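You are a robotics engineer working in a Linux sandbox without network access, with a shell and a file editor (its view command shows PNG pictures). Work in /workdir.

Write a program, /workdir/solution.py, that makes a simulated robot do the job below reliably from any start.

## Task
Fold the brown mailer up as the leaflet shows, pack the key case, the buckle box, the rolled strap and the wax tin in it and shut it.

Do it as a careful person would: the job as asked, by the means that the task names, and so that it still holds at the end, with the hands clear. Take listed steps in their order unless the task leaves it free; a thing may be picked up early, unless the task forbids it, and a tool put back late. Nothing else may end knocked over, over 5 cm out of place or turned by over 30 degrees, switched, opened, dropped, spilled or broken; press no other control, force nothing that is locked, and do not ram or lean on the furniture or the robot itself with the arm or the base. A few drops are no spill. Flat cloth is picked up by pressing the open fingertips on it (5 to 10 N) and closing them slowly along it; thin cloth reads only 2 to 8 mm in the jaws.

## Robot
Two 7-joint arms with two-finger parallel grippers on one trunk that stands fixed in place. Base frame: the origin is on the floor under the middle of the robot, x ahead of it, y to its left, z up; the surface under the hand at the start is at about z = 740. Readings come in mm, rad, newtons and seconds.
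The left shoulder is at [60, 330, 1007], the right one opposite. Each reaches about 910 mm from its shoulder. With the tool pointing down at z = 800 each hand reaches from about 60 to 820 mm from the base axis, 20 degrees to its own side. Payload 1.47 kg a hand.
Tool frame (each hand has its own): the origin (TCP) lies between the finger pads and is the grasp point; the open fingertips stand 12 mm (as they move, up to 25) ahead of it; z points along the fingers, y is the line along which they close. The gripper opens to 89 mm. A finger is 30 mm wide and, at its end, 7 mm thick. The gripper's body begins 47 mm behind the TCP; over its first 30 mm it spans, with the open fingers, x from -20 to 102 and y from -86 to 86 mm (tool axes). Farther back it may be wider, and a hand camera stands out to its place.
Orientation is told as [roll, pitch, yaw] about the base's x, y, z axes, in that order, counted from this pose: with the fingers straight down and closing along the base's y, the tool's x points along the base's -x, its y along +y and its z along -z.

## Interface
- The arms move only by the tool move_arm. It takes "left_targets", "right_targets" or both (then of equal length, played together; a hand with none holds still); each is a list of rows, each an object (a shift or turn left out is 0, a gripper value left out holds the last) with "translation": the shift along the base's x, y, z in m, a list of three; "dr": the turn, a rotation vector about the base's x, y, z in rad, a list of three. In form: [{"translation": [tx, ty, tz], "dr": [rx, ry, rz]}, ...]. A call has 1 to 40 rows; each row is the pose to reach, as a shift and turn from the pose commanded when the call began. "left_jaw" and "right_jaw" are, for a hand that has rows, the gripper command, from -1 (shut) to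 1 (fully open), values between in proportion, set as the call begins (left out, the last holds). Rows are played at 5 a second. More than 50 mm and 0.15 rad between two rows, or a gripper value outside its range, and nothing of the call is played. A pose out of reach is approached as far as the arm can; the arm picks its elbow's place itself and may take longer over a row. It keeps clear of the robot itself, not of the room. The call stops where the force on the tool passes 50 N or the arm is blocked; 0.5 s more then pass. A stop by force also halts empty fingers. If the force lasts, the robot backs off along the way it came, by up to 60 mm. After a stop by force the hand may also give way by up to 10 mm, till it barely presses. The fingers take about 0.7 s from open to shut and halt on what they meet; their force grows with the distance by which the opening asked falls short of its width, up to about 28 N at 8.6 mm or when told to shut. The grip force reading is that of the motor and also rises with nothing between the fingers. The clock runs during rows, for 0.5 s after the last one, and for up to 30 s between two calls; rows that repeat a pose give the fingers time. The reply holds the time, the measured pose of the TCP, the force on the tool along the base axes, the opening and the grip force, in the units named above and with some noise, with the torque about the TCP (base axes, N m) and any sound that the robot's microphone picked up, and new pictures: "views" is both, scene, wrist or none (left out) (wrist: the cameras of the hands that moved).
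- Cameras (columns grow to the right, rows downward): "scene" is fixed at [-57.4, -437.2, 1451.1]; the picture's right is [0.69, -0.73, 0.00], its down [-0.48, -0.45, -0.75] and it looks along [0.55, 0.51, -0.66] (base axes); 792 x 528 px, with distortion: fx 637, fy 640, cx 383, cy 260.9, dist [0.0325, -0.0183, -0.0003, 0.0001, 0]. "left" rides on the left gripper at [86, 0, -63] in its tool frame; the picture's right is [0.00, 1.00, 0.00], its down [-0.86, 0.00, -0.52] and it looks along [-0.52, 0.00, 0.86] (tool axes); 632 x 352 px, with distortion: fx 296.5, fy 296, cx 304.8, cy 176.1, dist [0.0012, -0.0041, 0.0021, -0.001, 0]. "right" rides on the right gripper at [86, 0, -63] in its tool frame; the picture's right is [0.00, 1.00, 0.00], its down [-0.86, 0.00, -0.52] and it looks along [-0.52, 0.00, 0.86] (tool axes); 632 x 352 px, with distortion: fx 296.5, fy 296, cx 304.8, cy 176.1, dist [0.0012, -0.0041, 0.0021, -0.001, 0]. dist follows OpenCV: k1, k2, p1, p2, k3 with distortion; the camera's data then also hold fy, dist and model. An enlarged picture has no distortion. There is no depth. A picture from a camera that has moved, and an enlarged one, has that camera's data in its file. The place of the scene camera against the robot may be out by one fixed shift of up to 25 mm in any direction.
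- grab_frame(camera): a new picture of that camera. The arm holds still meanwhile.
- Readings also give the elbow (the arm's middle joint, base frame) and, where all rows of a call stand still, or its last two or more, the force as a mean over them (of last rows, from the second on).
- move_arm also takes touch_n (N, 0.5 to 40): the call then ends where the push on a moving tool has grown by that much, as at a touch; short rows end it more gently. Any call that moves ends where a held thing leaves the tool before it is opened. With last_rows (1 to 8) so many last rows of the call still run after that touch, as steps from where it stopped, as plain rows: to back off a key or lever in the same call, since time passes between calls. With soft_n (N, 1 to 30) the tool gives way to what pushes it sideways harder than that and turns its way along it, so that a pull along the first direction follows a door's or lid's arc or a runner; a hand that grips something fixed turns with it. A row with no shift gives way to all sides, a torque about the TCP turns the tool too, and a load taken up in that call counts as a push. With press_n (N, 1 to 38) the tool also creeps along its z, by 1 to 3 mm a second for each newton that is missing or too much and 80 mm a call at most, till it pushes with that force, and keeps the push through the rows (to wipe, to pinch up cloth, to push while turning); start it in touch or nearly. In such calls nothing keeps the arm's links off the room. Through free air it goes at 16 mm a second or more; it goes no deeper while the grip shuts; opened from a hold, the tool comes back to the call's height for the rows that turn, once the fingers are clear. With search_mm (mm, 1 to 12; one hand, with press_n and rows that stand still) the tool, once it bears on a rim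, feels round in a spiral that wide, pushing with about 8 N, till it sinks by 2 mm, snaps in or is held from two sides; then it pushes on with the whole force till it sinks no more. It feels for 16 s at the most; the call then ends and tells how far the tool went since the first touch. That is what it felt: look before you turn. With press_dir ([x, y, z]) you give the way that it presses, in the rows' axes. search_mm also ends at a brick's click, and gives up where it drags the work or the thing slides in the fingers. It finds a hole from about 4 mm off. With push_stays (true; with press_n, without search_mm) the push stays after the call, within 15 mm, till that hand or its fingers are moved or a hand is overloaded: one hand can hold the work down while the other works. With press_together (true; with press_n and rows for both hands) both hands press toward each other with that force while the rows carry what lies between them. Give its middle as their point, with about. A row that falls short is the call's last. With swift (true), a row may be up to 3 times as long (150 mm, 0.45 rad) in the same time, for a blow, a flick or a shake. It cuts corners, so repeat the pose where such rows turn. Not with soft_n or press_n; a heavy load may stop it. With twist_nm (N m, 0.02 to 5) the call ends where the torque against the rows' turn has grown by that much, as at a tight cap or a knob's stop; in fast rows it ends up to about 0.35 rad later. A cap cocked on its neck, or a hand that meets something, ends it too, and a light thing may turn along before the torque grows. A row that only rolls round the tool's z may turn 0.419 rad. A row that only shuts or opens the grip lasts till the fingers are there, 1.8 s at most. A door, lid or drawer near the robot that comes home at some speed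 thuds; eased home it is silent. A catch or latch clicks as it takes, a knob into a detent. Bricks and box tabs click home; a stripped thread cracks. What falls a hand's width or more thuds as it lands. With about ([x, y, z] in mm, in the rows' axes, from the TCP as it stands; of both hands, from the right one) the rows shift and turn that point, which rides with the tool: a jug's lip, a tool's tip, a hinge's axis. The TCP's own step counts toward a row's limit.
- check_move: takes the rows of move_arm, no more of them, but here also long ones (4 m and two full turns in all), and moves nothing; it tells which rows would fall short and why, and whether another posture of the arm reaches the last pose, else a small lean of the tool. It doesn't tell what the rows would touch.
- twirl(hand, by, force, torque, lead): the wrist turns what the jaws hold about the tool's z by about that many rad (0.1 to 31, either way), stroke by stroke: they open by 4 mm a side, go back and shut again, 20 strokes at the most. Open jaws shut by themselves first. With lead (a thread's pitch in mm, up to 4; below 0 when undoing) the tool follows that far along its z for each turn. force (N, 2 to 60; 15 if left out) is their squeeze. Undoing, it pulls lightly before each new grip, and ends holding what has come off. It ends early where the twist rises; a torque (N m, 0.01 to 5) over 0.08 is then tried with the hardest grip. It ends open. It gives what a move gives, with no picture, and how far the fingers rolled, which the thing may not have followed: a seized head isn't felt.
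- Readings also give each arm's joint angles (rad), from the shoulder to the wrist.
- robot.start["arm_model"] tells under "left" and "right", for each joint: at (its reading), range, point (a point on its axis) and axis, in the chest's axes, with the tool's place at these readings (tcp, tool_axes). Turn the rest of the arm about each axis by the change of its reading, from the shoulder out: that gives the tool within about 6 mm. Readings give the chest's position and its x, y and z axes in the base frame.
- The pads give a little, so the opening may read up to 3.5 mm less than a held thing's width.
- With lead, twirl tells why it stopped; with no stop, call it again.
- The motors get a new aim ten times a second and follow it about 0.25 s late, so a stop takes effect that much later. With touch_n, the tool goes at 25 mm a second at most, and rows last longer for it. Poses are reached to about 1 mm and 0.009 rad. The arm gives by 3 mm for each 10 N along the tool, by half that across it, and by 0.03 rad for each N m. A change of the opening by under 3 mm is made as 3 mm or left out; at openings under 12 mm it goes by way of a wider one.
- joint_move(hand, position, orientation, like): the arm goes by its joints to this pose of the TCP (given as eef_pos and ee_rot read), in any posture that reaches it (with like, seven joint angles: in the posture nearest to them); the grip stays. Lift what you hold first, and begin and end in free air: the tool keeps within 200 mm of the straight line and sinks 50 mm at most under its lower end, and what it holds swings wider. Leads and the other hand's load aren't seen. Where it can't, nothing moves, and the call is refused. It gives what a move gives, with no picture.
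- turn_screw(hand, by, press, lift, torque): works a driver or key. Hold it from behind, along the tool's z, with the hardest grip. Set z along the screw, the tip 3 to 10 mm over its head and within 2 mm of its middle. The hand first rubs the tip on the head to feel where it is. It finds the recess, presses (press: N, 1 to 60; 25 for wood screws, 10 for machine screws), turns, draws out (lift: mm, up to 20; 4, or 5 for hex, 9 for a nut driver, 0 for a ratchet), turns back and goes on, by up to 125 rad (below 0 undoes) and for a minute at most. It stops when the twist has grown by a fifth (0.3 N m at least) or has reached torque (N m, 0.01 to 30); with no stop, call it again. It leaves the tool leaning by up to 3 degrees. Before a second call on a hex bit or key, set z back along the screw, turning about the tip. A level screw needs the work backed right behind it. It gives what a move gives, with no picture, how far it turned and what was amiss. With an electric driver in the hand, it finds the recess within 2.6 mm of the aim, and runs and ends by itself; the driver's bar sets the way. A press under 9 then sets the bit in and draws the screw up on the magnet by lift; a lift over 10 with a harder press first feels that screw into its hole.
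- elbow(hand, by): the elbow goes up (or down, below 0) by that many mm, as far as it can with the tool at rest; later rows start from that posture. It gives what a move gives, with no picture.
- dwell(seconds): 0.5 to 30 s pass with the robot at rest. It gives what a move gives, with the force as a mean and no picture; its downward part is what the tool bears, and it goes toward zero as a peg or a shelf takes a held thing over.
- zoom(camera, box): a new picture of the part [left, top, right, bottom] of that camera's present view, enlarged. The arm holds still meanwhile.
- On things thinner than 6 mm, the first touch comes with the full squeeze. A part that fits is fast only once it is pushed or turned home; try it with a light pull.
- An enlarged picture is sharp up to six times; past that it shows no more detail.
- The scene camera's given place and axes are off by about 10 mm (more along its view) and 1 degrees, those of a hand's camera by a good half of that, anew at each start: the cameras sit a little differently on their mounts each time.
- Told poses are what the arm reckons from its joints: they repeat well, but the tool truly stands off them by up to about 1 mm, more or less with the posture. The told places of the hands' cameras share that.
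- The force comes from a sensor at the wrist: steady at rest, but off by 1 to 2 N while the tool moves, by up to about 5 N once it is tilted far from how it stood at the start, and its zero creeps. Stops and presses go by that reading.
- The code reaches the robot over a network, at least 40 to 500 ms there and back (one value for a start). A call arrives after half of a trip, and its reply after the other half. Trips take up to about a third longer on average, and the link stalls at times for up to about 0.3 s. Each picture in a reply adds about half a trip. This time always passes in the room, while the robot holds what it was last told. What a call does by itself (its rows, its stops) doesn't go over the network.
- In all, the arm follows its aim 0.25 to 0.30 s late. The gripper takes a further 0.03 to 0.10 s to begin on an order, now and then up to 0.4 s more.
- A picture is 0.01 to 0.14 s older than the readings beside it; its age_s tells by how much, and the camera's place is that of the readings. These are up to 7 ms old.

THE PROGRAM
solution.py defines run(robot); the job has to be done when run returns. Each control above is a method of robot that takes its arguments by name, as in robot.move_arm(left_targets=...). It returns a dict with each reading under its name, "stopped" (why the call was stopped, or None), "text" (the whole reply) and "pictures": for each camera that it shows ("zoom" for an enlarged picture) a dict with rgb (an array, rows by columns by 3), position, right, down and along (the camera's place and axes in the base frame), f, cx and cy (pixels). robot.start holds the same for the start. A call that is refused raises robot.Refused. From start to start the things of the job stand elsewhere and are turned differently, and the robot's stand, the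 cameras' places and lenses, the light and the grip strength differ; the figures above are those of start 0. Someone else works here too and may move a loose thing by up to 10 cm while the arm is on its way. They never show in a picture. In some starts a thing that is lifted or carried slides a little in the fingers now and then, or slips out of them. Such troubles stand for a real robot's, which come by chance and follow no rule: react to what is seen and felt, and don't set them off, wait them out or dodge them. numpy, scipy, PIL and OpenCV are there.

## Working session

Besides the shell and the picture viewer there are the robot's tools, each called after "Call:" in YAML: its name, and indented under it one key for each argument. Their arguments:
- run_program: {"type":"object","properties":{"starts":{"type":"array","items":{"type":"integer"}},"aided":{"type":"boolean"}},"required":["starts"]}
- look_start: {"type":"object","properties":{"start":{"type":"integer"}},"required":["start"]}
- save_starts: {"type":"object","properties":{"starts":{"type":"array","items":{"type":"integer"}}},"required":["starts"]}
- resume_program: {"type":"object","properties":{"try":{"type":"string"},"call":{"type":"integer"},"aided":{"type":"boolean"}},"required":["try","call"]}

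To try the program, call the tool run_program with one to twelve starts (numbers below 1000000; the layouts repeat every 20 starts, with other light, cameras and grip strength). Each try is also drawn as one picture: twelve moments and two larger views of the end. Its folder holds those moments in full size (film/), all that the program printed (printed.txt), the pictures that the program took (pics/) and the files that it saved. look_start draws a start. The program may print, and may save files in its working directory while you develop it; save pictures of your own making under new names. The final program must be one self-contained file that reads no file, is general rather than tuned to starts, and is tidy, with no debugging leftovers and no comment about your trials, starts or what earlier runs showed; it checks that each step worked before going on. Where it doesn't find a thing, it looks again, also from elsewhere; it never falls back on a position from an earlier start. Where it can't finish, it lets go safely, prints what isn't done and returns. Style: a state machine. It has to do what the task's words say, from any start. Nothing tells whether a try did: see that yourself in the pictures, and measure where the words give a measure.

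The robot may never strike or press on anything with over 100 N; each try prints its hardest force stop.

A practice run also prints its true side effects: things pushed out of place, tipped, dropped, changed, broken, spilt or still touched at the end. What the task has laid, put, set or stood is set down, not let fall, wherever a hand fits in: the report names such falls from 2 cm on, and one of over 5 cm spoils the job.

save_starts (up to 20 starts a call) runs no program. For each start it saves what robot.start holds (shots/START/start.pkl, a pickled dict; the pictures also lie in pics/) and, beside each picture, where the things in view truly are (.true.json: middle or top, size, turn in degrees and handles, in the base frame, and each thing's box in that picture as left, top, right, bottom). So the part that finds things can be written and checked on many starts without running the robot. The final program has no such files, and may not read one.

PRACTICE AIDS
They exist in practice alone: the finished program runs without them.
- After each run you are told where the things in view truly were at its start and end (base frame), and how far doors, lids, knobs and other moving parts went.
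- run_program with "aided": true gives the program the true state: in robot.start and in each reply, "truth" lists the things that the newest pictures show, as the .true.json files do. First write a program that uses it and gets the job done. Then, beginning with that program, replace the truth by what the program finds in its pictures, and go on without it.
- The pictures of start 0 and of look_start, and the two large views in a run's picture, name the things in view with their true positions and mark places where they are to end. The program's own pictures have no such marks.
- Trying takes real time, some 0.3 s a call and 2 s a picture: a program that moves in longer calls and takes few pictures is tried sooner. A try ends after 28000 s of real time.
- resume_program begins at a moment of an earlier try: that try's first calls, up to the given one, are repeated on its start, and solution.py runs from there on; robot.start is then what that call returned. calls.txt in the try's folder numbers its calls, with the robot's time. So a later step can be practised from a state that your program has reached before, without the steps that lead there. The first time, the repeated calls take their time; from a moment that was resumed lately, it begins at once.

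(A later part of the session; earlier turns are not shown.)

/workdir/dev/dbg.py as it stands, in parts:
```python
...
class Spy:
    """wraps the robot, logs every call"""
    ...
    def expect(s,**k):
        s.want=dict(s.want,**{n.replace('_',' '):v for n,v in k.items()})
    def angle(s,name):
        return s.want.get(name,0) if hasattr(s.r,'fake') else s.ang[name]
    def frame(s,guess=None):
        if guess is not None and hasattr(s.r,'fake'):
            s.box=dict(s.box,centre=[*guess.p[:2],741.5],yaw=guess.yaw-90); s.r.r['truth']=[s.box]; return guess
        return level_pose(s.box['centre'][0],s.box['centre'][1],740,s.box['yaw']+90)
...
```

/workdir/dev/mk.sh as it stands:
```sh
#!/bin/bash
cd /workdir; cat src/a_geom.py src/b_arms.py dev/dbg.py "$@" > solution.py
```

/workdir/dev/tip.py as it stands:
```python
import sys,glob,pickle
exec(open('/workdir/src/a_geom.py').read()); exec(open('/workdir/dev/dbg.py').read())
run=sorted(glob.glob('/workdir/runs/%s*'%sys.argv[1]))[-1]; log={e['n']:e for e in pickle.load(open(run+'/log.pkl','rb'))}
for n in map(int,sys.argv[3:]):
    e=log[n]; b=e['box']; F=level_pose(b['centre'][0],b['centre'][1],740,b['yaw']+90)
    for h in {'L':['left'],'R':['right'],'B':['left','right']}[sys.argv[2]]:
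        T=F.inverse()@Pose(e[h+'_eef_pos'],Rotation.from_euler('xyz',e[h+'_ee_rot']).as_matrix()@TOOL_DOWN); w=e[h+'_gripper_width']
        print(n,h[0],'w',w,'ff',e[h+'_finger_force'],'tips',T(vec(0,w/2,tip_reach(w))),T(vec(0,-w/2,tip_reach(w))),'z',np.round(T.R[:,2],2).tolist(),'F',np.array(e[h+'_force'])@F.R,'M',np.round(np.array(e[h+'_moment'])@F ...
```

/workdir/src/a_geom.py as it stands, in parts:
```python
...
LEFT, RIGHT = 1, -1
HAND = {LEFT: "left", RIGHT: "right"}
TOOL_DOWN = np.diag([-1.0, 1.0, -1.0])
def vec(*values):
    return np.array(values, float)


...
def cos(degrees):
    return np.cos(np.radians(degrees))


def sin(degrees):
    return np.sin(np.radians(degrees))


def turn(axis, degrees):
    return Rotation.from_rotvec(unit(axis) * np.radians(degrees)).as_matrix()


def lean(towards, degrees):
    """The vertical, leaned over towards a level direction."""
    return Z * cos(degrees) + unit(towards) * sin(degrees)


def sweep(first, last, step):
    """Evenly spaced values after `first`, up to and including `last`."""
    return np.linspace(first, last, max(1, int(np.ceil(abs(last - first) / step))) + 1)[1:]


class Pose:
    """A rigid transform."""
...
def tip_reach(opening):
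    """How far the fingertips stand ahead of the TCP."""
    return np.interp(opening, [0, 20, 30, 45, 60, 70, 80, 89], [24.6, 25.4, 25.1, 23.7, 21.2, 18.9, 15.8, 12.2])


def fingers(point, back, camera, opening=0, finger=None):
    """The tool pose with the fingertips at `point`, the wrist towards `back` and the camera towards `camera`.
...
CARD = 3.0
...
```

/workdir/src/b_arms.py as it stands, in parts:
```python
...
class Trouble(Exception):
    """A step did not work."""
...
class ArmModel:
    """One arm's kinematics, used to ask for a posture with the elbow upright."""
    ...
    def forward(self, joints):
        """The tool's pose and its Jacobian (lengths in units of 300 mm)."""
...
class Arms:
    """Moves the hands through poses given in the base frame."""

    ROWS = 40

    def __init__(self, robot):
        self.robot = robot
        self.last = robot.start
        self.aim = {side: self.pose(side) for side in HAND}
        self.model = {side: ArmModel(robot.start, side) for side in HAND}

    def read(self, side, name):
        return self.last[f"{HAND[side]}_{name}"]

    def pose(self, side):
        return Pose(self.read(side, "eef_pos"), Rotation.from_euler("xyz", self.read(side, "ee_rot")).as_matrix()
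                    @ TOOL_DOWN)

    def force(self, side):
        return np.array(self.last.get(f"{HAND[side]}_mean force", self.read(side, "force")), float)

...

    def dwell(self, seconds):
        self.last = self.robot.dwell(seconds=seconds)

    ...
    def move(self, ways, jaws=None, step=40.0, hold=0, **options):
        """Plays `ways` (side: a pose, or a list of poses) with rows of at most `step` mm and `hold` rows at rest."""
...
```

Call:
resume_program:
  try: "024_start11"
  call: 6
  aided: true

```text
start 11: the program ran to its end; ended at 64 s after 17 calls; force stops 0; side effects: mailer is still touched; picture: runs/027_start11/film.png
truly, at the start (base frame, mm): brown mailer middle [425.0, 232.0, 741.0], turned -107.0 degrees; key case middle [456.0, -230.0, 758.0], turned 82.0 degrees; brown mailer inside top [428.0, 231.0, 743.0], turned -107.0 degrees; buckle box middle [547.0, -245.0, 759.0], turned 82.0 degrees; rolled strap middle [560.0, -149.0, 759.0], turned 82.0 degrees; wax tin middle [470.0, -130.0, 758.0], turned 82.0 degrees; spares board middle [513.0, -195.0, 744.0], turned 82.0 degrees; brown mailer back wall middle [516.0, 203.0, 741.0], turned to -0.0 degrees (shut 90.0, open 0.0); brown mailer right outer wall middle [384.0, 103.0, 741.0], turned to 0.0 degrees (shut 90.0, open 0.0); brown mailer front wall middle [334.0, 261.0, 741.0], turned to 0.0 degrees (shut 90.0, open 0.0); brown mailer right back ear middle [476.0, 81.0, 741.0], turned to 0.0 degrees (shut 90.0, open 0.0); brown mailer right front ear middle [296.0, 138.0, 741.0], turned to -0.0 degrees (shut 90.0, open 0.0); brown mailer right wall top middle [374.0, 70.0, 741.0], turned to 0.0 degrees (shut 90.0, open 0.0); brown mailer left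 outer wall middle [465.0, 361.0, 741.0], turned to 0.0 degrees (shut 90.0, open 0.0); brown mailer right inner wall middle [363.0, 37.0, 741.0], turned to 0.0 degrees (shut 90.0, open 0.0); brown mailer left back ear middle [553.0, 326.0, 741.0], turned to 0.0 degrees (shut 90.0, open 0.0)
truly, at the end (base frame, mm): brown mailer middle [426.0, 235.0, 741.0], turned -82.0 degrees; brown mailer inside top [429.0, 235.0, 743.0], turned -82.0 degrees; brown mailer front wall middle [331.0, 222.0, 742.0], turned to 1.3 degrees (shut 90.0, open 0.0); brown mailer right front ear middle [350.0, 94.0, 742.0], turned to 0.1 degrees (shut 90.0, open 0.0); brown mailer right outer wall middle [444.0, 101.0, 742.0], turned to 0.4 degrees (shut 90.0, open 0.0); brown mailer left lid wing middle [594.0, 375.0, 772.0], turned to 1.3 degrees (shut 90.0, open 0.0); brown mailer left front ear middle [314.0, 349.0, 742.0], turned to 0.0 degrees (shut 90.0, open 0.0); brown mailer left back ear middle [501.0, 375.0, 745.0], turned to 0.0 degrees (shut 90.0, open 0.0); brown mailer back wall middle [520.0, 248.0, 745.0], turned to 7.2 degrees (shut 90.0, open 0.0); brown mailer right wall top middle [449.0, 67.0, 742.0], turned to -0.0 degrees (shut 90.0, open 0.0); brown mailer left outer wall middle [407.0, 368.0, 742.0], turned to 0.1 degrees (shut 90.0, open 0.0); brown mailer lid middle [609.0, 260.0, 771.0], turned to 12.8 degrees (shut 90.0, open 0.0); brown mailer right inner wall middle [454.0, 33.0, 742.0], turned to -0.0 degrees (shut 90.0, open 0.0); brown mailer left wall top middle [402.0, 403.0, 742.0], turned to -0.0 degrees (shut 90.0, open 0.0); brown mailer tuck flap middle [693.0, 272.0, 802.0], turned to -0.0 degrees (shut 90.0, open 0.0); brown mailer left inner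 wall middle [397.0, 437.0, 742.0], turned to -0.0 degrees (shut 90.0, open 0.0)
truly, parts that move: brown mailer back wall turns from 90 (shut) to 0 (open) degrees: -0 at the start, -0 to 27.6 on the way, 7.2 at the end; brown mailer right outer wall turns from 90 (shut) to 0 (open) degrees: 0 at the start, 0 to 0.4 on the way, 0.4 at the end; brown mailer front wall turns from 90 (shut) to 0 (open) degrees: 0 at the start, 0 to 1.3 on the way, 1.3 at the end; brown mailer right back ear turns from 90 (shut) to 0 (open) degrees: 0 at the start, 0 to 0 on the way, 0 at the end; brown mailer right front ear turns from 90 (shut) to 0 (open) degrees: -0 at the start, -0 to 0.1 on the way, 0.1 at the end; brown mailer right wall top turns from 90 (shut) to 0 (open) degrees: 0 at the start, 0 to 0 on the way, -0 at the end; brown mailer left outer wall turns from 90 (shut) to 0 (open) degrees: 0 at the start, 0 to 0.1 on the way, 0.1 at the end; brown mailer right inner wall turns from 90 (shut) to 0 (open) degrees: 0 at the start, 0 to 0 on the way, -0 at the end
0 t16  L[-0 -0 0]w0 R[-0 -0 -0]w0 (426,232,0) 7/0 
1 t20 BW L[-0 -0 0]w60 R[0 0 0]w0 (426,232,0) 7/0 
2 t22 BW L[-0 -0 -0]w60 R[-0 -0 0]w0 (426,232,0) 7/0 
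3 t24 BW L[-0 1 4]w61 R[-2 -3 11]w0 (426,232,-0) 7/0 
4 t25 BW L[-0 1 4]w61 R[-5 -7 21]w0 (426,233,-0) 7/0 
5 t27 BW L[9 1 1]w62 R[-6 -7 21]w0 (425,233,-0) 8/0 
6 t29 BW L[8 2 -0]w62 R[-6 -7 21]w0 (425,234,-0) 8/0 back=2 lid=2
7 t31 BW L[6 2 0]w62 R[-6 -7 21]w0 (425,234,-0) 8/0 back=5 lid=5
8 t33 BW L[6 2 0]w62 R[-6 -7 21]w0 (425,234,0) 8/0 back=9 lid=8
9 t36 BW L[3 2 -0]w61 R[-6 -7 21]w0 (425,234,2) 8/1 back=14 lid=12
10 t38 BW L[3 1 1]w61 R[-6 -6 21]w0 (425,234,0) 8/0 back=28
11 t40 BW L[3 1 3]w61 R[-5 -6 21]w0 (425,234,-0) 8/0 lid=41
12 t43 BW L[-1 -1 -0]w60 R[-5 -6 20]w0 (425,234,-0) 8/0 back=7
13 t45 BW L[-1 -0 -0]w60 R[-5 -5 20]w0 (425,234,-0) 8/0 
14 t48 BW L[-0 -1 -0]w60 R[-5 -5 20]w0 (425,234,-0) 8/0 
15 t56 BW L[-0 -1 -0]w60 R[-4 -5 20]w0 (425,235,-0) 8/0 
16 t60 BW L[-0 -0 -0]w60 R[-4 -4 19]w0 (425,235,-0) 8/0 lid=13
17 t64 BW L[-1 -0 -0]w60 R[-4 -4 19]w0 (426,235,-0) 8/0
```

```bash
cd /workdir; cat > dev/comp.py <<'EOF'
import sys,glob,pickle
exec(open('/workdir/src/a_geom.py').read()); exec(open('/workdir/src/b_arms.py').read())
np.set_printoptions(precision=2,suppress=True,linewidth=200)
st=pickle.load(open('/workdir/shots/11/start.pkl','rb'))
A=[];B=[];I=[]
for f in sorted(glob.glob('/workdir/runs/*/log.pkl')):
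    L=pickle.load(open(f,'rb')); seen=set()
    for e in L:
        for s,h in HAND.items():
            if h not in e.get('cmd',{}): continue
            F=np.array(e[h+'_force']); M=np.array(e[h+'_moment'])
            if np.linalg.norm(F)<5: continue
            key=(h,tuple(np.round(e['cmd'][h][0])))
            if key in seen: continue
            seen.add(key)
            T=Pose(e[h+'_eef_pos'],Rotation.from_euler('xyz',e[h+'_ee_rot']).as_matrix()@TOOL_DOWN)
            d=T.p-e['cmd'][h][0]; r=Rotation.from_matrix(T.R@e['cmd'][h][1].T).as_rotvec()
            _,J=ArmModel(st,s).forward(np.array(e[h+'_joint angles'])); J=J.copy(); J[:3]*=.3
            tau=J.T@np.r_[F,M]
            Acol=np.c_[J*tau]; Acol[:3]*=1000; Acol[3:]*=300
            z=T.R[:,2]; ex=np.zeros((6,3)); ex[:3,0]=z*(z@F); ex[:3,1]=F-z*(z@F); ex[3:,2]=M*300
            A.append(np.c_[Acol,ex]); B.append(np.r_[d,r*300]); I.append((f[14:17],e['n'],h[0],F))
from scipy.optimize import nnls
x,_=nnls(np.vstack(A),np.concatenate(B)); print('1/k',x[:7]*1000,'extra',x[7:])
for a,b,i in list(zip(A,B,I))[-int(sys.argv[1]):]: print(*i,'d',b,'err',a@x-b)
print('rms',np.sqrt(np.mean([(a@x-b)[:3]**2 for a,b in zip(A,B)])))
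EOF
python3 dev/comp.py 12
```

```text
1/k [ 1.95  1.02  0.18  0.05  0.    5.49 16.23] extra [0.25 0.14 0.  ]
027 3 r [-1.6 -3.2 10.9] d [ 1.5  -0.2   6.2   1.89 -1.1  -1.2 ] err [-0.67  0.76  0.18  0.22 -0.67  0.81]
027 4 r [-4.1 -7.9 21. ] d [ 1.6   0.1  12.1   3.57 -1.98 -0.9 ] err [-0.72  0.35 -0.28  0.07 -0.87  0.35]
027 5 l [8.5 3.  0.6] d [ 5.28  2.05  3.2  -0.51 -4.97  1.22] err [ 0.13  0.5  -0.5   1.01 -0.14  0.13]
027 6 l [ 7.3  3.5 -0.4] d [ 4.43  2.83  2.1  -0.38 -3.89  1.64] err [-0.14  0.12 -0.4   0.82 -0.14  0.09]
027 7 l [6.1 3.  0.2] d [ 3.77  2.78  2.19 -0.38 -3.89  2.43] err [-0.01 -0.2  -0.45  0.79  0.29 -0.79]
027 8 l [5.6 3.2 0.4] d [ 2.81  2.5   1.94  0.92 -3.89  1.74] err [ 0.6   0.21 -0.29 -0.55  0.57  0.03]
rms 0.4231549600791476
```

```bash
cd /workdir; python3 - <<'EOF'
s=open('src/b_arms.py').read()
s=s.replace('''    ROWS = 40

''','''    ROWS = 40
    JOINT_GIVE = vec(1.95, 1.0, 0.2, 0.05, 0, 5.5, 16) / 1000  # rad per N m

''')
s=s.replace('''    def dwell(self, seconds):''','''    def bearing(self, side, pose, force):
        """The pose to command so that the yielding arm stands at `pose` with its fingertips exerting `force`."""
        along = pose.R[:, 2]
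        J = self.model[side].forward(np.array(self.read(side, "joint angles")))[1] * vec(*[0.3] * 3, 1, 1, 1)[:, None]
        give = J @ (self.JOINT_GIVE * (J.T @ np.append(force, np.cross(0.024 * along, force))))
        shift = 1000 * give[:3] + 0.14 * force + 0.11 * along * (along @ force)
        return Pose(pose.p + shift, Rotation.from_rotvec(give[3:]).as_matrix() @ pose.R)

    def dwell(self, seconds):''')
open('src/b_arms.py','w').write(s)
EOF
cat > dev/c1.py <<'EOF'
def hold_down(A,F,side,pose,force=32):
    P=F@pose
    A.move({side:[P+Z*12,P+Z*3]},jaws={side:0})
    A.move({side:A.bearing(side,P,-Z*force)},step=6,hold=1)
def holder(x,y,towards,tilt,camera):
    """closed fingers standing on the card"""
    P=fingers(vec(x,y,0),lean(towards,tilt),camera)
    r=tip_reach(0); low=min(P([(a*u,b*v,r-w) for a in(1,-1) for b in(1,-1) for u,v,w in((15.5,7,0),(8.5,13,8))])[:,2])
    return P+Z*(CARD-low)
W=60
def back_pad(a,r=171.5,drop=0,back=6):
    yaw=np.degrees(np.arctan(0.355*max(cos(a),0))); n=turn(Z,yaw)@X
    p=vec(64+r*cos(a)+1.5*sin(a),116,1.5+r*sin(a)-1.5*cos(a))
    up=turn(X,-np.interp(a,[20,70],[0,15]))@lean(n,back)
    return fingers(p-up*drop,up,turn(Z,yaw)@Y,W,n)
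def back_wall(robot,A,F):
    robot.tag='BW'
    hold=holder(-42,-5,vec(-0.8,-0.6,0),48,vec(-0.6,0.8,0))
    A.move({LEFT:[A.aim[LEFT]+Z*40,F@back_pad(0,180)+Z*80],RIGHT:[A.aim[RIGHT]+Z*40,F@hold+Z*80]},jaws={LEFT:W})
    A.move({LEFT:F@back_pad(0,180)+Z*10,RIGHT:F@hold+Z*14})
    hold_down(A,F,RIGHT,hold)
    def push(a,n,down=0): return A.bearing(LEFT,F@back_pad(a),F.R@(-n*vec(cos(a),0.3,sin(a))+min(a/25,1)*1.8*vec(-sin(a),0,cos(a))-Z*down))
    A.move({LEFT:[F@back_pad(0,180)+Z*2,F@back_pad(0,178)-Z*1.5,push(0,6,2)]},step=4,hold=2)
    robot.expect(back=36,lid=12)
    A.move({LEFT:[push(a,np.interp(a,[10,30],[6,4])) for a in sweep(0,44,1.5)]},hold=2)
    if robot.angle('back')<15: raise Trouble('no lift')
    A.dwell(3)
    robot.expect(back=16,lid=2)
    A.move({LEFT:[F@back_pad(a,np.interp(a,[14,26,44],[180,170,168])) for a in sweep(44,14,4)]+[F@back_pad(10,176,22,15)]},hold=2)
    def over(a): return F@back_pad(a,170,np.interp(a,[20,100],[22,16]),np.interp(a,[40,90,150],[15,6,-15]))
    last=10
    for a in (50,95,120,140):
        robot.expect(back=a-8,lid=12)
        A.move({LEFT:[over(b) for b in sweep(last,a,2.5)]},hold=2); last=a
    A.dwell(8)
    robot.expect(back=78,lid=4)
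    A.move({LEFT:[over(b) for b in sweep(140,65,5)]},hold=2)
    A.move({LEFT:over(65)+F.R@vec(0,100,30)})
    A.move({RIGHT:[F@hold+Z*5,F@hold+Z*100]})
def front_pad(a,r=62,drop=0,back=7):
    p=vec(-64-r*cos(a)-1.5*sin(a),-42,1.5+r*sin(a)-1.5*cos(a))
    up=turn(X,np.interp(a,[30,90],[0,10]))@lean(-X,back)
    return fingers(p-up*drop,up,-Y,W,-X)
def front_wall(robot,A,F):
    robot.tag='FW'
    hold=holder(12,50,Y,20,Y)
    A.move({LEFT:[F@hold+F.R@vec(60,200,150),F@hold+F.R@vec(-20,80,110),F@hold+Z*60],RIGHT:F@front_pad(0,70)+Z*60},jaws={RIGHT:W,LEFT:0})
    A.move({LEFT:F@hold+Z*14,RIGHT:F@front_pad(0,70)+Z*10})
    hold_down(A,F,LEFT,hold,36)
    def push(a,n,down=0): return A.bearing(RIGHT,F@front_pad(a),F.R@(-n*vec(-cos(a),0,sin(a))+min(a/15,1)*4.5*vec(sin(a),0,cos(a))-Z*down))
    A.move({RIGHT:[F@front_pad(0,70)+Z*2,F@front_pad(0,68)-Z*1.5,push(0,10,2)]},step=4,hold=2)
    robot.expect(front=46)
    A.move({RIGHT:[push(a,np.interp(a,[15,45],[10,5])) for a in sweep(0,48,2)]},hold=2)
    if robot.angle('front')<15: raise Trouble('no lift')
    A.dwell(3)
    robot.expect(front=20)
    A.move({RIGHT:[F@front_pad(a,np.interp(a,[20,34,48],[70,61,59])) for a in sweep(48,20,4)]+[F@front_pad(16,68,13,20)]},hold=2)
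    def over(a): return A.bearing(RIGHT,F@front_pad(a,62,np.interp(a,[20,100],[13,10]),np.interp(a,[90,140],[20,5])),F.R@vec(sin(a),0,cos(a))*4.5)
    last=16
    for a in (50,90,120,135):
        robot.expect(front=a)
        A.move({RIGHT:[over(b) for b in sweep(last,a,3)]},hold=2); last=a
    A.dwell(8)
    robot.expect(front=80)
    A.move({RIGHT:[over(b) for b in sweep(135,55,8)]},hold=2)
    A.move({RIGHT:over(55)+Z*70})
EOF
cat > dev/t8.py <<'EOF'
def run(robot):
    robot=Spy(robot); A=Arms(robot); F=robot.frame()
    back_wall(robot,A,F)
    front_wall(robot,A,robot.frame())
EOF
dev/mk.sh dev/c1.py dev/t8.py; time python3 dev/fake.py 11 024 6
```

```text
0 t16  L[-0 -0 0]w0 R[-0 -0 -0]w0 (426,232,0) 7/0 
left min [-0.6, -0.8, 0.0, 1.5, -0.0, 0.5, -0.1] max [-0.2, 0.7, 0.4, 3.1, 0.7, 1.3, 2.0]
right min [0.6, 0.4, -0.6, 1.5, -2.4, -0.1, -0.1] max [1.7, 0.7, 0.3, 2.1, 0.3, 1.1, 2.7]
t 121
4 BW R.rib/table -18@5; R.rib/floor -4@3; R.rib/front -4@5; R.link/front -4@5; R.knuck/front -3@5; R.link/table -1@5; R.knuck/table -1@5
5 BW L.rib/l wing 3@7
8 BW L.rib/l wing -4@10; L.rib/lid -4@10
9 BW L.rib/l wing -2@9
12 BW L.rib/l wing 2@10
14 BW L.rib/l wing -4@2
20 FW L.rib/floor -3@3; L.rib/table -0@3
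25 FW R.rib/front -0@12
26 FW R.rib/front -2@13
27 FW L.link/front -4@12; L.knuck/front 1@8
28 FW L.link/front -4@4; R.rib/front -3@5; L.knuck/front 3@1
30 FW L.knuck/front 0@6
real	0m16.084s
user	0m15.907s
sys	0m0.268s
```

Call:
resume_program:
  try: "024_start11"
  call: 6
  aided: true

```text
start 11: the program ran to its end; ended at 121 s after 31 calls; force stops 1, the hardest at 50 N; side effects: mailer is still touched; picture: runs/028_start11/film.png
truly, at the start (base frame, mm): brown mailer middle [425.0, 232.0, 741.0], turned -107.0 degrees; key case middle [456.0, -230.0, 758.0], turned 82.0 degrees; brown mailer inside top [428.0, 231.0, 743.0], turned -107.0 degrees; buckle box middle [547.0, -245.0, 759.0], turned 82.0 degrees; rolled strap middle [560.0, -149.0, 759.0], turned 82.0 degrees; wax tin middle [470.0, -130.0, 758.0], turned 82.0 degrees; spares board middle [513.0, -195.0, 744.0], turned 82.0 degrees; brown mailer back wall middle [516.0, 203.0, 741.0], turned to -0.0 degrees (shut 90.0, open 0.0); brown mailer right outer wall middle [384.0, 103.0, 741.0], turned to 0.0 degrees (shut 90.0, open 0.0); brown mailer front wall middle [334.0, 261.0, 741.0], turned to 0.0 degrees (shut 90.0, open 0.0); brown mailer right back ear middle [476.0, 81.0, 741.0], turned to 0.0 degrees (shut 90.0, open 0.0); brown mailer right front ear middle [296.0, 138.0, 741.0], turned to -0.0 degrees (shut 90.0, open 0.0); brown mailer right wall top middle [374.0, 70.0, 741.0], turned to 0.0 degrees (shut 90.0, open 0.0); brown mailer left outer wall middle [465.0, 361.0, 741.0], turned to 0.0 degrees (shut 90.0, open 0.0); brown mailer right inner wall middle [363.0, 37.0, 741.0], turned to 0.0 degrees (shut 90.0, open 0.0); brown mailer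 left back ear middle [553.0, 326.0, 741.0], turned to 0.0 degrees (shut 90.0, open 0.0)
truly, at the end (base frame, mm): brown mailer middle [431.0, 233.0, 741.0], turned -81.0 degrees; key case middle [456.0, -230.0, 758.0], turned 82.0 degrees; brown mailer inside top [435.0, 234.0, 743.0], turned -81.0 degrees; buckle box middle [547.0, -245.0, 759.0], turned 82.0 degrees; rolled strap middle [560.0, -149.0, 759.0], turned 82.0 degrees; wax tin middle [470.0, -130.0, 758.0], turned 82.0 degrees; brown mailer left outer wall middle [409.0, 367.0, 742.0], turned to 0.0 degrees (shut 90.0, open 0.0); brown mailer back wall middle [502.0, 245.0, 772.0], turned to 75.3 degrees (shut 90.0, open 0.0); brown mailer left back ear middle [481.0, 372.0, 771.0], turned to -1.1 degrees (shut 90.0, open 0.0); brown mailer left wall top middle [403.0, 401.0, 742.0], turned to -0.0 degrees (shut 90.0, open 0.0); brown mailer front wall middle [337.0, 218.0, 742.0], turned to 1.2 degrees (shut 90.0, open 0.0); brown mailer left front ear middle [317.0, 345.0, 742.0], turned to 0.0 degrees (shut 90.0, open 0.0); brown mailer lid middle [524.0, 249.0, 863.0], turned to 1.0 degrees (shut 90.0, open 0.0); brown mailer left lid wing middle [505.0, 363.0, 864.0], turned to 1.4 degrees (shut 90.0, open 0.0); brown mailer left inner wall middle [397.0, 435.0, 742.0], turned to -0.0 degrees (shut 90.0, open 0.0); brown mailer right front ear middle [359.0, 91.0, 742.0], turned to 0.0 degrees (shut 90.0, open 0.0)
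truly, parts that move: brown mailer back wall turns from 90 (shut) to 0 (open) degrees: -0 at the start, -0 to 135.9 on the way, 75.3 at the end; brown mailer right outer wall turns from 90 (shut) to 0 (open) degrees: 0 at the start, 0 to 0 on the way, 0 at the end; brown mailer front wall turns from 90 (shut) to 0 (open) degrees: 0 at the start, 0 to 1.3 on the way, 1.2 at the end; brown mailer right back ear turns from 90 (shut) to 0 (open) degrees: 0 at the start, -2.9 to 0 on the way, -1.1 at the end; brown mailer right front ear turns from 90 (shut) to 0 (open) degrees: -0 at the start, -0 to -0 on the way, 0 at the end; brown mailer right wall top turns from 90 (shut) to 0 (open) degrees: 0 at the start, 0 to 0 on the way, -0 at the end; brown mailer left outer wall turns from 90 (shut) to 0 (open) degrees: 0 at the start, 0 to 0 on the way, 0 at the end; brown mailer right inner wall turns from 90 (shut) to 0 (open) degrees: 0 at the start, 0 to 0 on the way, -0 at the end
0 t16  L[-0 -0 0]w0 R[-0 -0 -0]w0 (426,232,0) 7/0 
1 t20 BW L[-0 -0 0]w60 R[-0 -0 0]w0 (426,232,0) 7/0 
2 t22 BW L[-1 -0 -1]w60 R[0 0 0]w0 (426,232,0) 7/0 
3 t23 BW L[-1 -0 -0]w60 R[-0 -0 0]w0 (426,232,0) 7/0 
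4 t24 BW L[-0 -0 0]w60 R[-2 -5 28]w0 (426,232,-0) 7/0 
5 t27 BW L[7 0 1]w62 R[-2 -6 28]w0 (426,232,-0) 7/0 
6 t34 BW L[3 1 1]w61 R[-2 -5 28]w0 (425,232,-0) 7/0 back=34 LW=2 lid=13
7 t38 BW L[3 2 1]w61 R[-2 -5 28]w0 (425,232,-0) 7/0 
8 t40 BW L[-0 -0 -0]w60 R[-2 -5 28]w0 (425,233,-0) 7/0 back=9 lid=-2
9 t45 BW L[2 0 0]w61 R[-2 -5 28]w0 (425,233,0) 8/0 back=42 LW=5 lid=10
10 t49 BW L[1 0 0]w60 R[-2 -5 28]w0 (425,233,-0) 8/0 back=89 LW=3
11 t52 BW L[1 -0 0]w60 R[-2 -4 28]w0 (425,233,-0) 8/0 back=116 LW=5
12 t55 BW L[6 -3 5]w62 R[-3 -5 28]w0 (425,233,0) 8/0 RBE=-2 back=136 LW=10 lid=5 tuck=-3
13 t64 BW L[5 -2 5]w62 R[-3 -4 27]w0 (425,233,-0) 8/0 
14 t68 BW L[-0 -0 -0]w60 R[-2 -4 28]w0 (425,233,-0) 8/0 back=77 LW=2 lid=1 tuck=-1
15 t69 BW L[-0 -1 -1]w60 R[-1 -3 27]w0 (425,233,-0) 8/0 RBE=-1
16 t70 BW L[-0 -0 -0]w60 R[-1 -0 -0]w0 (425,232,-0) 8/0 
17 t78 FW L[0 -1 0]w0 R[-0 0 0]w60 (425,232,-0) 8/0 
18 t79 FW L[0 -0 -0]w0 R[0 0 0]w60 (425,232,-0) 8/0 
19 t80 FW L[-1 -0 0]w0 R[-0 0 0]w60 (425,232,-0) 8/0 
20 t82 FW L[-7 2 29]w0 R[-0 0 0]w60 (425,232,-0) 8/0 
21 t84 FW L[-1 -0 4]w0 R[-0 0 0]w60 (427,233,-0) 9/0  STOP stopped in row 9 (left hand): the force on the tool passed its limit at 50 N (the readings are from after the 
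22 t90 FW L[0 -0 4]w0 R[-0 0 0]w60 (431,233,-0) 9/0 
23 t93 FW L[0 -0 3]w0 R[-0 0 0]w60 (431,233,-0) 9/0 
24 t96 FW L[0 -0 3]w0 R[-0 0 0]w60 (431,233,-0) 9/0 
25 t100 FW L[0 -0 4]w0 R[-0 0 0]w60 (431,233,-0) 9/0 
26 t103 FW L[0 -0 4]w0 R[-0 -0 0]w60 (431,233,-0) 9/0 
27 t106 FW L[0 -0 4]w0 R[-0 0 0]w60 (431,233,-0) 9/0 
28 t108 FW L[0 -0 4]w0 R[-0 0 0]w60 (431,233,-0) 9/0 
29 t117 FW L[0 -0 4]w0 R[-0 0 0]w60 (431,233,-0) 9/0 
30 t120 FW L[0 -0 4]w0 R[-0 0 0]w60 (431,233,-0) 9/0 
31 t121 FW L[0 -0 4]w0 R[-0 0 0]w60 (431,233,-0) 9/0
```

```bash
cd /workdir; python3 - <<'EOF'
import pickle
L={e['n']:e for e in pickle.load(open('runs/028_start11/log.pkl','rb'))}
print(L[21]['text'][:700]); print(L[20]['left_joint angles'],L[20]['left_moment'])
EOF
python3 dev/tip.py 028 B 19 20 21; python3 dev/comp.py 9; python3 dev/view.py run=028 s=0.8 12 20
```

```text
t: 83.8
left_eef_pos: [429.3, 291.3, 771.0]
left_ee_rot: [-0.005, -0.353, -1.422]
left_force: [-0.8, -0.5, 3.5]
left_moment: [0.04, -0.03, 0.03]
left_gripper_width: 0.0
left_finger_force: 19.5
left_joint angles: [-0.298, 0.106, 0.293, 2.602, 0.714, 0.499, 1.068]
left_elbow: [141.9, 338.9, 1293.0]
right_eef_pos: [334.0, 176.2, 764.4]
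right_ee_rot: [-0.12, 0.0, 1.707]
right_force: [-0.2, 0.2, 0.2]
right_moment: [-0.03, -0.03, -0.01]
right_gripper_width: 60.1
right_finger_force: 0.1
right_joint angles: [1.365, 0.613, -0.286, 1.866, 0.105, 0.62, 2.485]
right_elbow: [117.0, -128.0, 1218.0]
right joints allow a turn about the tool's z of: [1.047, -6.283]
chest position: [-0.0, -0.1, 1007.0]
chest 
[-0.298, 0.11, 0.295, 2.602, 0.712, 0.499, 1.068] [0.21, 0.16, 0.04]
19 l w 0.0 ff 18.1 tips [12.5 49.7 11.2] [12.5 49.7 11.2] z [-0.0, -0.35, -0.94] F [-0.8 -0.5  0.2] M [0.09, -0.11, 0.05]
19 r w 60.1 ff 0.1 tips [-134.3  -41.8   10. ] [-74.7 -41.8  17.8] z [0.13, 0.0, -0.99] F [-0.2  0.2  0.2] M [-0.03, -0.02, -0.01]
20 l w 0.0 ff 19.2 tips [11.7 49.1  7.5] [11.7 49.1  7.5] z [-0.0, -0.35, -0.94] F [-6.7  2.  28.6] M [0.23, 0.13, 0.04]
20 r w 60.1 ff 0.0 tips [-134.7  -42.    10.1] [-75.1 -41.9  17.9] z [0.13, 0.0, -0.99] F [-0.2  0.1  0.3] M [-0.01, -0.03, -0.01]
21 l w 0.0 ff 19.5 tips [11.2 48.7  7.9] [11.2 48.7  7.9] z [-0.01, -0.35, -0.94] F [-0.9 -0.4  3.5] M [0.03, -0.04, 0.03]
21 r w 60.1 ff 0.1 tips [-128.   -41.    -0.2] [-68.4 -42.2   7. ] z [0.12, -0.0, -0.99] F [-0.2  0.2  0.2] M [-0.03, -0.02, -0.01]
1/k [0.86 0.82 1.4  1.17 0.   2.09 8.06] extra [0.3  0.13 0.01]
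027 4 r [-4.1 -7.9 21. ] d [ 1.6   0.1  12.1   3.57 -1.98 -0.9 ] err [-0.72  0.76  0.66 -0.01 -0.63  0.5 ]
027 5 l [8.5 3.  0.6] d [ 5.28  2.05  3.2  -0.51 -4.97  1.22] err [-0.03  0.72  0.45  1.67 -0.03  0.14]
027 6 l [ 7.3  3.5 -0.4] d [ 4.43  2.83  2.1  -0.38 -3.89  1.64] err [-0.4   0.35  0.32  1.32  0.17  0.16]
027 7 l [6.1 3.  0.2] d [ 3.77  2.78  2.19 -0.38 -3.89  2.43] err [-0.24 -0.01  0.23  1.46  0.38 -0.7 ]
027 8 l [5.6 3.2 0.4] d [ 2.81  2.5   1.94  0.92 -3.89  1.74] err [0.37 0.41 0.37 0.16 0.7  0.15]
028 4 r [-1.7 -5.5 28.2] d [ 5.18  3.11 19.69  7.22 -4.69 -1.75] err [-0.92  0.42 -0.51 -0.77 -0.17 -0.11]
028 5 l [6.8 1.3 0.7] d [ 3.27  1.21  3.15 -0.04 -4.23  0.91] err [ 1.01 -0.05 -0.11  0.76  0.17 -0.65]
028 12 l [ 5.7 -1.9  4.5] d [ 3.18  0.34  4.36 -1.64 -5.05 -0.74] err [ 0.28  0.19 -0.53  2.37  1.19  1.01]
028 20 l [-6.9  1.  28.6] d [ 2.86  2.23 12.11  1.77 -4.    1.24] err [ 0.09 -0.19 -0.29 -0.53  1.36 -0.97]
rms 0.5284843494430653
12 BW {'right back ear': -2.1, 'back': 135.6, 'left wing': 10.0, 'lid': 5.3, 'tuck': -3.3}
   L tip [-84.4 111.9  95.6] [(-0.2, 'plate1', 'left wing'), (3.1, 'plate1', 'lid')]
   R tip [-42.8  -5.1   6.6] [(-9.4, 'body', 'tuck'), (-6.8, 'body', 'lid'), (-1.9, 'wrist', 'tuck'), (-1.3, 'plate-1', 'floor'), (-0.5, 'rib-1', 'floor'), (1.5, 'plate-1', 'table'), (2.4, 'rib-1', 'front')]
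   gap (np.float64(49.9), 'plate-1', 'camera')
20 FW {'right back ear': -1.2, 'back': 76.9, 'left wing': 1.5, 'lid': 1.2, 'tuck': -1.3, 'left back ear': -1.2}
   L tip [11.7 49.1  7.5] [(0.0, 'plate-1', 'floor'), (-0.0, 'plate1', 'floor'), (2.1, 'plate1', 'table'), (2.2, 'plate-1', 'table')]
   R tip [-104.9  -41.9   14. ] []
   gap (np.float64(65.2), 'body', 'body')
```

View /workdir/pics/v.png

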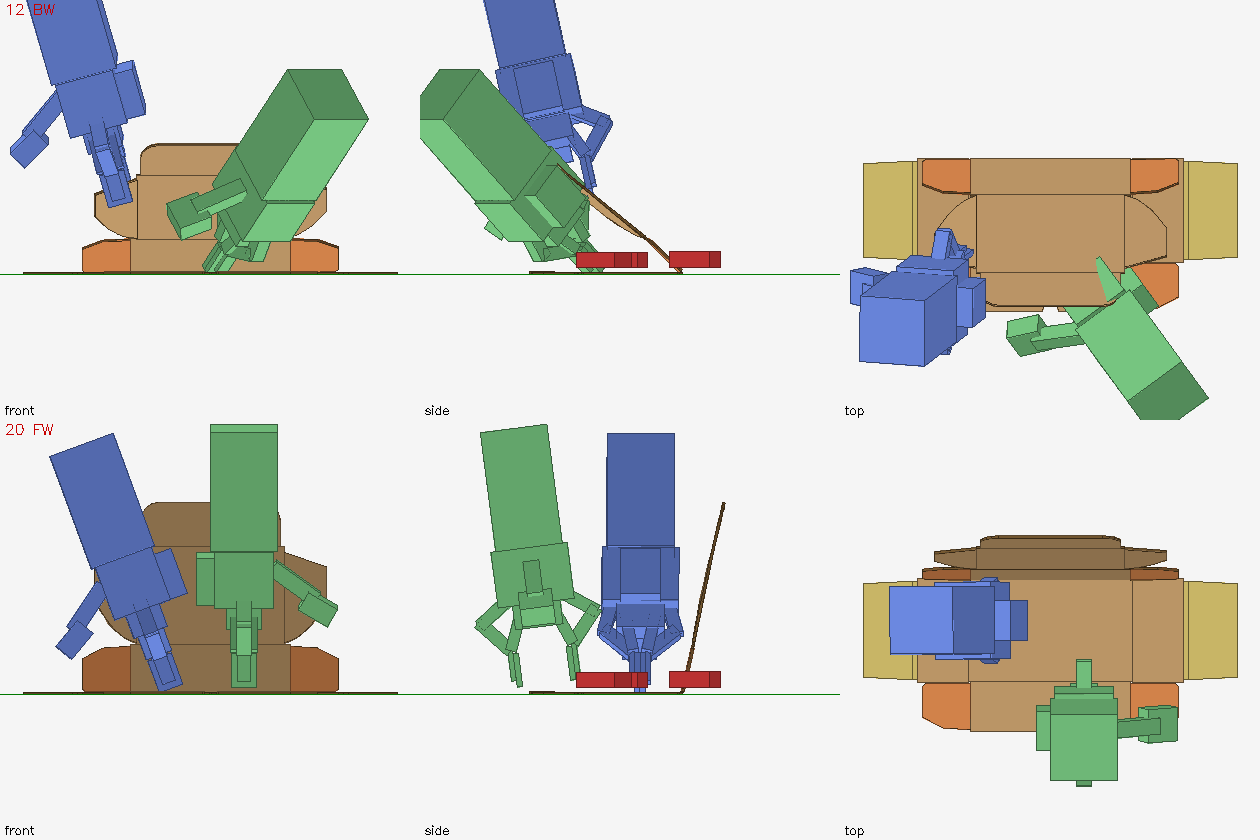

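```bash
cd /workdir; python3 - <<'EOF'
import pickle
L={e['n']:e for e in pickle.load(open('runs/028_start11/log.pkl','rb'))}
print(L[21]['text'][700:]); print(L[20]['text'][:330]); print(L[20]['t'],L[19]['t'])
EOF
ls runs/028_start11 runs/028_start11/film; cat runs/028_start11/calls.txt | sed -n 22,30p
```

```text
axes: [[1.0, -0.0001, 0.0], [0.0001, 1.0, 0.0], [0.0, 0.0, 1.0]]
stops so far: 1, the hardest at 50 N
stopped in row 9 (left hand): the force on the tool passed its limit at 50 N (the readings are from after the stop); the commanded pose is now the measured one
t: 81.5
left_eef_pos: [428.7, 290.7, 770.6]
left_ee_rot: [-0.007, -0.353, -1.422]
left_force: [-6.9, 1.0, 28.6]
left_moment: [0.21, 0.16, 0.04]
left_gripper_width: 0.0
left_finger_force: 19.2
left_joint angles: [-0.298, 0.11, 0.295, 2.602, 0.712, 0.499, 1.068]
left_elbow: [143.1, 340.0, 1292.8]
right_eef_pos: [324.3, 175.5, 775.
81.5 80.1
runs/028_start11:
calls.txt
film
film.png
log.pkl
printed.txt
solution.py

runs/028_start11/film:
00_14s.png
01_20s.png
02_34s.png
03_40s.png
04_49s.png
05_64s.png
06_69s.png
07_84s.png
08_90s.png
09_96s.png
10_117s.png
11_121s.png
22 70.2 s move_arm
23 78.0 s move_arm
24 79.0 s move_arm
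25 80.1 s move_arm
26 81.5 s move_arm
27 83.8 s move_arm
28 89.7 s move_arm
29 93.2 s dwell
30 96.0 s move_arm
```

```bash
cd /workdir; cat > dev/t9.py <<'EOF'
def run(robot):
    robot=Spy(robot); A=Arms(robot); F=robot.frame()
    A.dwell(0.5); A.dwell(2)
    def push(a,n,down=0): return A.bearing(RIGHT,F@front_pad(a),F.R@(-n*vec(-cos(a),0,sin(a))+min(a/15,1)*4.5*vec(sin(a),0,cos(a))-Z*down))
    A.move({RIGHT:[F@front_pad(0,70)+Z*2,F@front_pad(0,68)-Z*1.5]},step=4,hold=2)
    for n in (2,5,8,10): A.move({RIGHT:[push(0,n,2)]},step=4,hold=2)
    A.move({RIGHT:[push(a,np.interp(a,[15,45],[10,5])) for a in sweep(0,48,2)]},hold=2)
EOF
dev/mk.sh dev/c1.py dev/t9.py
```

```text
(no output)
```

Call:
resume_program:
  try: "028_start11"
  call: 26
  aided: true

```text
start 11: the program ran to its end; ended at 98 s after 8 calls; force stops 1, the hardest at 50 N; side effects: mailer is still touched; picture: runs/029_start11/film.png
truly, at the start (base frame, mm): brown mailer middle [425.0, 232.0, 741.0], turned -107.0 degrees; key case middle [456.0, -230.0, 758.0], turned 82.0 degrees; brown mailer inside top [428.0, 231.0, 743.0], turned -107.0 degrees; buckle box middle [547.0, -245.0, 759.0], turned 82.0 degrees; rolled strap middle [560.0, -149.0, 759.0], turned 82.0 degrees; wax tin middle [470.0, -130.0, 758.0], turned 82.0 degrees; spares board middle [513.0, -195.0, 744.0], turned 82.0 degrees; brown mailer back wall middle [516.0, 203.0, 741.0], turned to -0.0 degrees (shut 90.0, open 0.0); brown mailer right outer wall middle [384.0, 103.0, 741.0], turned to 0.0 degrees (shut 90.0, open 0.0); brown mailer front wall middle [334.0, 261.0, 741.0], turned to 0.0 degrees (shut 90.0, open 0.0); brown mailer right back ear middle [476.0, 81.0, 741.0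], turned to 0.0 degrees (shut 90.0, open 0.0); brown mailer right front ear middle [296.0, 138.0, 741.0], turned to -0.0 degrees (shut 90.0, open 0.0); brown mailer right wall top middle [374.0, 70.0, 741.0], turned to 0.0 degrees (shut 90.0, open 0.0); brown mailer left outer wall middle [465.0, 361.0, 741.0], turned to 0.0 degrees (shut 90.0, open 0.0); brown mailer right inner wall middle [363.0, 37.0, 741.0], turned to 0.0 degrees (shut 90.0, open 0.0); brown mailer left back ear middle [553.0, 326.0, 741.0], turned to 0.0 degrees (shut 90.0, open 0.0)
truly, at the end (base frame, mm): brown mailer middle [432.0, 233.0, 741.0], turned -80.0 degrees; key case middle [456.0, -230.0, 758.0], turned 82.0 degrees; brown mailer inside top [436.0, 234.0, 743.0], turned -80.0 degrees; buckle box middle [547.0, -245.0, 759.0], turned 82.0 degrees; rolled strap middle [560.0, -149.0, 759.0], turned 82.0 degrees; wax tin middle [470.0, -130.0, 758.0], turned 82.0 degrees; brown mailer front wall middle [338.0, 217.0, 742.0], turned to 1.3 degrees (shut 90.0, open 0.0); brown mailer left outer wall middle [409.0, 366.0, 742.0], turned to 0.0 degrees (shut 90.0, open 0.0); brown mailer back wall middle [503.0, 245.0, 772.0], turned to 75.2 degrees (shut 90.0, open 0.0); brown mailer left back ear middle [482.0, 372.0, 771.0], turned to -1.1 degrees (shut 90.0, open 0.0); brown mailer right front ear middle [361.0, 91.0, 742.0], turned to 0.0 degrees (shut 90.0, open 0.0); brown mailer left wall top middle [403.0, 401.0, 742.0], turned to -0.0 degrees (shut 90.0, open 0.0); brown mailer left front ear middle [317.0, 344.0, 742.0], turned to 0.0 degrees (shut 90.0, open 0.0); brown mailer lid middle [526.0, 249.0, 863.0], turned to 1.0 degrees (shut 90.0, open 0.0); brown mailer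 left lid wing middle [506.0, 363.0, 864.0], turned to 1.4 degrees (shut 90.0, open 0.0); brown mailer right outer wall middle [455.0, 100.0, 742.0], turned to 0.0 degrees (shut 90.0, open 0.0)
truly, parts that move: brown mailer back wall turns from 90 (shut) to 0 (open) degrees: -0 at the start, -0 to 135.9 on the way, 75.2 at the end; brown mailer right outer wall turns from 90 (shut) to 0 (open) degrees: 0 at the start, 0 to 0.1 on the way, 0 at the end; brown mailer front wall turns from 90 (shut) to 0 (open) degrees: 0 at the start, 0 to 1.3 on the way, 1.3 at the end; brown mailer right back ear turns from 90 (shut) to 0 (open) degrees: 0 at the start, -2.9 to 0 on the way, -1.2 at the end; brown mailer right front ear turns from 90 (shut) to 0 (open) degrees: -0 at the start, -0 to -0 on the way, 0 at the end; brown mailer right wall top turns from 90 (shut) to 0 (open) degrees: 0 at the start, 0 to 0 on the way, -0 at the end; brown mailer left outer wall turns from 90 (shut) to 0 (open) degrees: 0 at the start, 0 to 0 on the way, 0 at the end; brown mailer right inner wall turns from 90 (shut) to 0 (open) degrees: 0 at the start, 0 to 0 on the way, -0 at the end
0 t82  L[-7 2 29]w0 R[-0 0 0]w60 (425,232,-0) 8/0 back=77
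1 t82  L[-7 2 29]w0 R[-0 0 0]w60 (425,232,-0) 8/0 
2 t85  L[-7 2 29]w0 R[-0 0 0]w60 (425,232,-0) 8/0 
3 t87  L[-6 2 28]w0 R[-0 0 0]w60 (425,232,-0) 8/0 
4 t88  L[-6 2 28]w0 R[-3 -1 0]w61 (425,232,-0) 8/0 
5 t90  L[-6 1 28]w0 R[-4 -0 -0]w61 (425,232,-0) 8/0 
6 t91  L[-6 3 36]w0 R[-7 -1 1]w60 (427,233,-0) 8/0  STOP stopped in row 3 (left hand): the force on the tool passed its limit at 50 N (the readings are from after the 
7 t92  L[-0 -0 2]w0 R[-3 0 3]w61 (431,233,-0) 9/0 
8 t98  L[-0 -0 3]w0 R[-0 0 0]w60 (432,233,-0) 10/0
```

```bash
cd /workdir; python3 - <<'EOF'
s=open('src/b_arms.py').read()
s=s.replace("vec(1.95, 1.0, 0.2, 0.05, 0, 5.5, 16)","vec(0.9, 0.85, 1.3, 1.1, 0.5, 2.1, 8)").replace("0.14 * force + 0.11 * along","0.14 * force + 0.16 * along")
s=s.replace('''    def dwell(self, seconds):''','''    def press(self, side, pose, force):
        """Sets the fingertips down at `pose` from just above it and makes them exert `force`."""
        self.move({side: [pose + Z * 12, pose + Z * 3]}, hold=1)
        free = self.force(side)
        self.move({side: self.bearing(side, pose, 0.8 * force)}, step=5, hold=1)
        self.move({side: self.bearing(side, self.aim[side], force + self.force(side) - free)}, step=5, hold=1)

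    def dwell(self, seconds):''')
open('src/b_arms.py','w').write(s)
s=open('dev/c1.py').read()
s=s[s.index('def holder'):]
s=s.replace("holder(-42,-5,","holder(-44,-10,").replace("hold_down(A,F,RIGHT,hold)","A.press(RIGHT,F@hold,F.R@vec(2,0,-28))").replace("hold_down(A,F,LEFT,hold,36)","A.press(LEFT,F@hold,F.R@vec(-4,0,-30))")
s=s.replace("for a in sweep(0,44,1.5)]","for a in sweep(0,52,1.5)]").replace("expect(back=36,","expect(back=43,").replace("np.interp(a,[14,26,44],[180,170,168])) for a in sweep(44,14,4)]","np.interp(a,[14,26,44],[180,171,168])) for a in sweep(52,14,4)]")
s=s.replace("""    last=10
    for a in (50,95,120,140):
        robot.expect(back=a-8,lid=12)
        A.move({LEFT:[over(b) for b in sweep(last,a,2.5)]},hold=2); last=a
    A.dwell(8)
    robot.expect(back=78,lid=4)
    A.move({LEFT:[over(b) for b in sweep(140,65,5)]},hold=2)
""","""    robot.expect(back=124,lid=10)
    A.move({LEFT:[over(b) for b in sweep(10,128,3)]},hold=1)
    out=F@hold+Z*5-(F@hold).R[:,2]*130
    A.move({RIGHT:[F@hold+Z*5,out]},step=20)
    robot.expect(back=150)
    A.move({LEFT:[over(b) for b in sweep(128,156,3)]},hold=1)
    A.dwell(8)
    robot.expect(back=126)
    A.move({LEFT:[over(b) for b in sweep(156,128,4)]},hold=1)
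    A.press(RIGHT,F@hold,-Z*15)
    robot.expect(back=88,lid=2)
    A.move({LEFT:[over(b) for b in sweep(128,65,5)]},hold=2)
""")
s=s.replace("push(0,10,2)","push(0,8.5,2)").replace("[15,45],[10,5]","[15,45],[8.5,4]")
s=s.replace("""    last=16
    for a in (50,90,120,135):
        robot.expect(front=a)
        A.move({RIGHT:[over(b) for b in sweep(last,a,3)]},hold=2); last=a
    A.dwell(8)
    robot.expect(front=80)
    A.move({RIGHT:[over(b) for b in sweep(135,55,8)]},hold=2)
""","""    robot.expect(front=125)
    A.move({RIGHT:[over(b) for b in sweep(16,124,3)]},hold=1)
    side=holder(20,190,Y,20,Y)
    A.move({LEFT:[F@hold+Z*5,F@hold+Z*25,F@side+Z*25]},step=25)
    A.press(LEFT,F@side,-Z*20)
    robot.expect(front=150)
    A.move({RIGHT:[over(b) for b in sweep(124,148,3)]},hold=1)
    A.dwell(8)
    robot.expect(front=88)
    A.move({RIGHT:[over(b) for b in sweep(148,55,8)]},hold=2)
""")
open('dev/c1.py','w').write(s)
EOF
dev/mk.sh dev/c1.py dev/t8.py; time python3 dev/fake.py 11 024 6
```

```text
0 t16  L[-0 -0 0]w0 R[-0 -0 -0]w0 (426,232,0) 7/0 
13 t59 BW L[-0 -0 0]w60 R[-0 -0 -0]w0 (426,232,0) 7/0 back=150 left hand out of reach row 6 by 17 q=[-0.25, -0.83, 0.14, 3.16, 0.65, 0.63, 1.02]
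15 t69 BW L[-0 -0 0]w60 R[-0 -0 -0]w0 (426,232,0) 7/0 back=126 left hand out of reach row 0 by 27 q=[-0.42, -0.86, 0.43, 3.16, 0.97, 0.7, 0.82]
left min [-1.0, -0.9, 0.0, 1.5, -0.0, 0.4, -0.1] max [-0.2, 0.7, 0.8, 3.2, 1.0, 1.3, 2.0]
right min [0.6, 0.2, -0.6, 1.5, -2.4, -0.1, -0.1] max [1.7, 0.7, 0.3, 2.3, 0.3, 1.1, 2.7]
t 139
4 BW R.rib/table -13@5; R.rib/floor -4@4; R.rib/front -4@5; R.link/front -0@5; R.knuck/front -0@5; R.link/table 2@5; R.knuck/table 3@5
5 BW R.rib/table -33@5; R.link/table -16@5; R.knuck/table -16@5; R.inlink/table -10@5; R.link/front -9@3; R.knuck/front -9@4; R.inlink/front -8@5
6 BW R.link/front -4@1; L.rib/l wing 2@7; L.rib/table 3@7
9 BW L.rib/lid -4@12; L.rib/l wing -4@12
12 BW R.rib/table -5@2; R.rib/floor -4@2
13 BW R.rib/tuck -2@11
15 BW R.rib/tuck -4@1
16 BW L.rib/l wing -3@1
17 BW R.rib/table -5@3; R.rib/floor -4@3; R.rib/front -4@3
18 BW R.rib/table -17@3; R.link/front -4@3; R.knuck/front -3@3; R.link/table -1@3; R.knuck/table -0@3
19 BW L.rib/l wing -4@15; L.rib/lid 2@15
20 BW L.rib/l wing 2@1
22 FW L.knuck/lid 2@36
23 FW L.knuck/lid -0@2; L.link/lid 2@2
25 FW L.rib/floor -0@4; L.knuck/lid 1@1; L.rib/table 2@4
26 FW L.rib/table -12@4; L.rib/floor -4@3
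27 FW L.rib/floor -3@2
31 FW L.link/front -9@37; L.knuck/front -8@30; L.palm/front -5@37; R.link/lid -1@37; R.rib/front 1@30; L.inlink/front 2@37; R.knuck/lid 2@37
32 FW L.link/front -4@1; L.knuck/l wing -2@6; L.knuck/lid -1@4; L.link/l wing -1@6; L.rib/floor 1@1; L.link/lid 2@4; L.body/l wing 2@7
35 FW L.rib/l inner -4@2; L.rib/table -3@2
36 FW R.link/lid -9@7; R.knuck/lid -9@5; R.rib/front -2@8; R.rib/back 2@8
38 FW R.link/lid -8@2; R.knuck/lid -7@2
real	0m20.147s
user	0m20.054s
sys	0m0.176s
```

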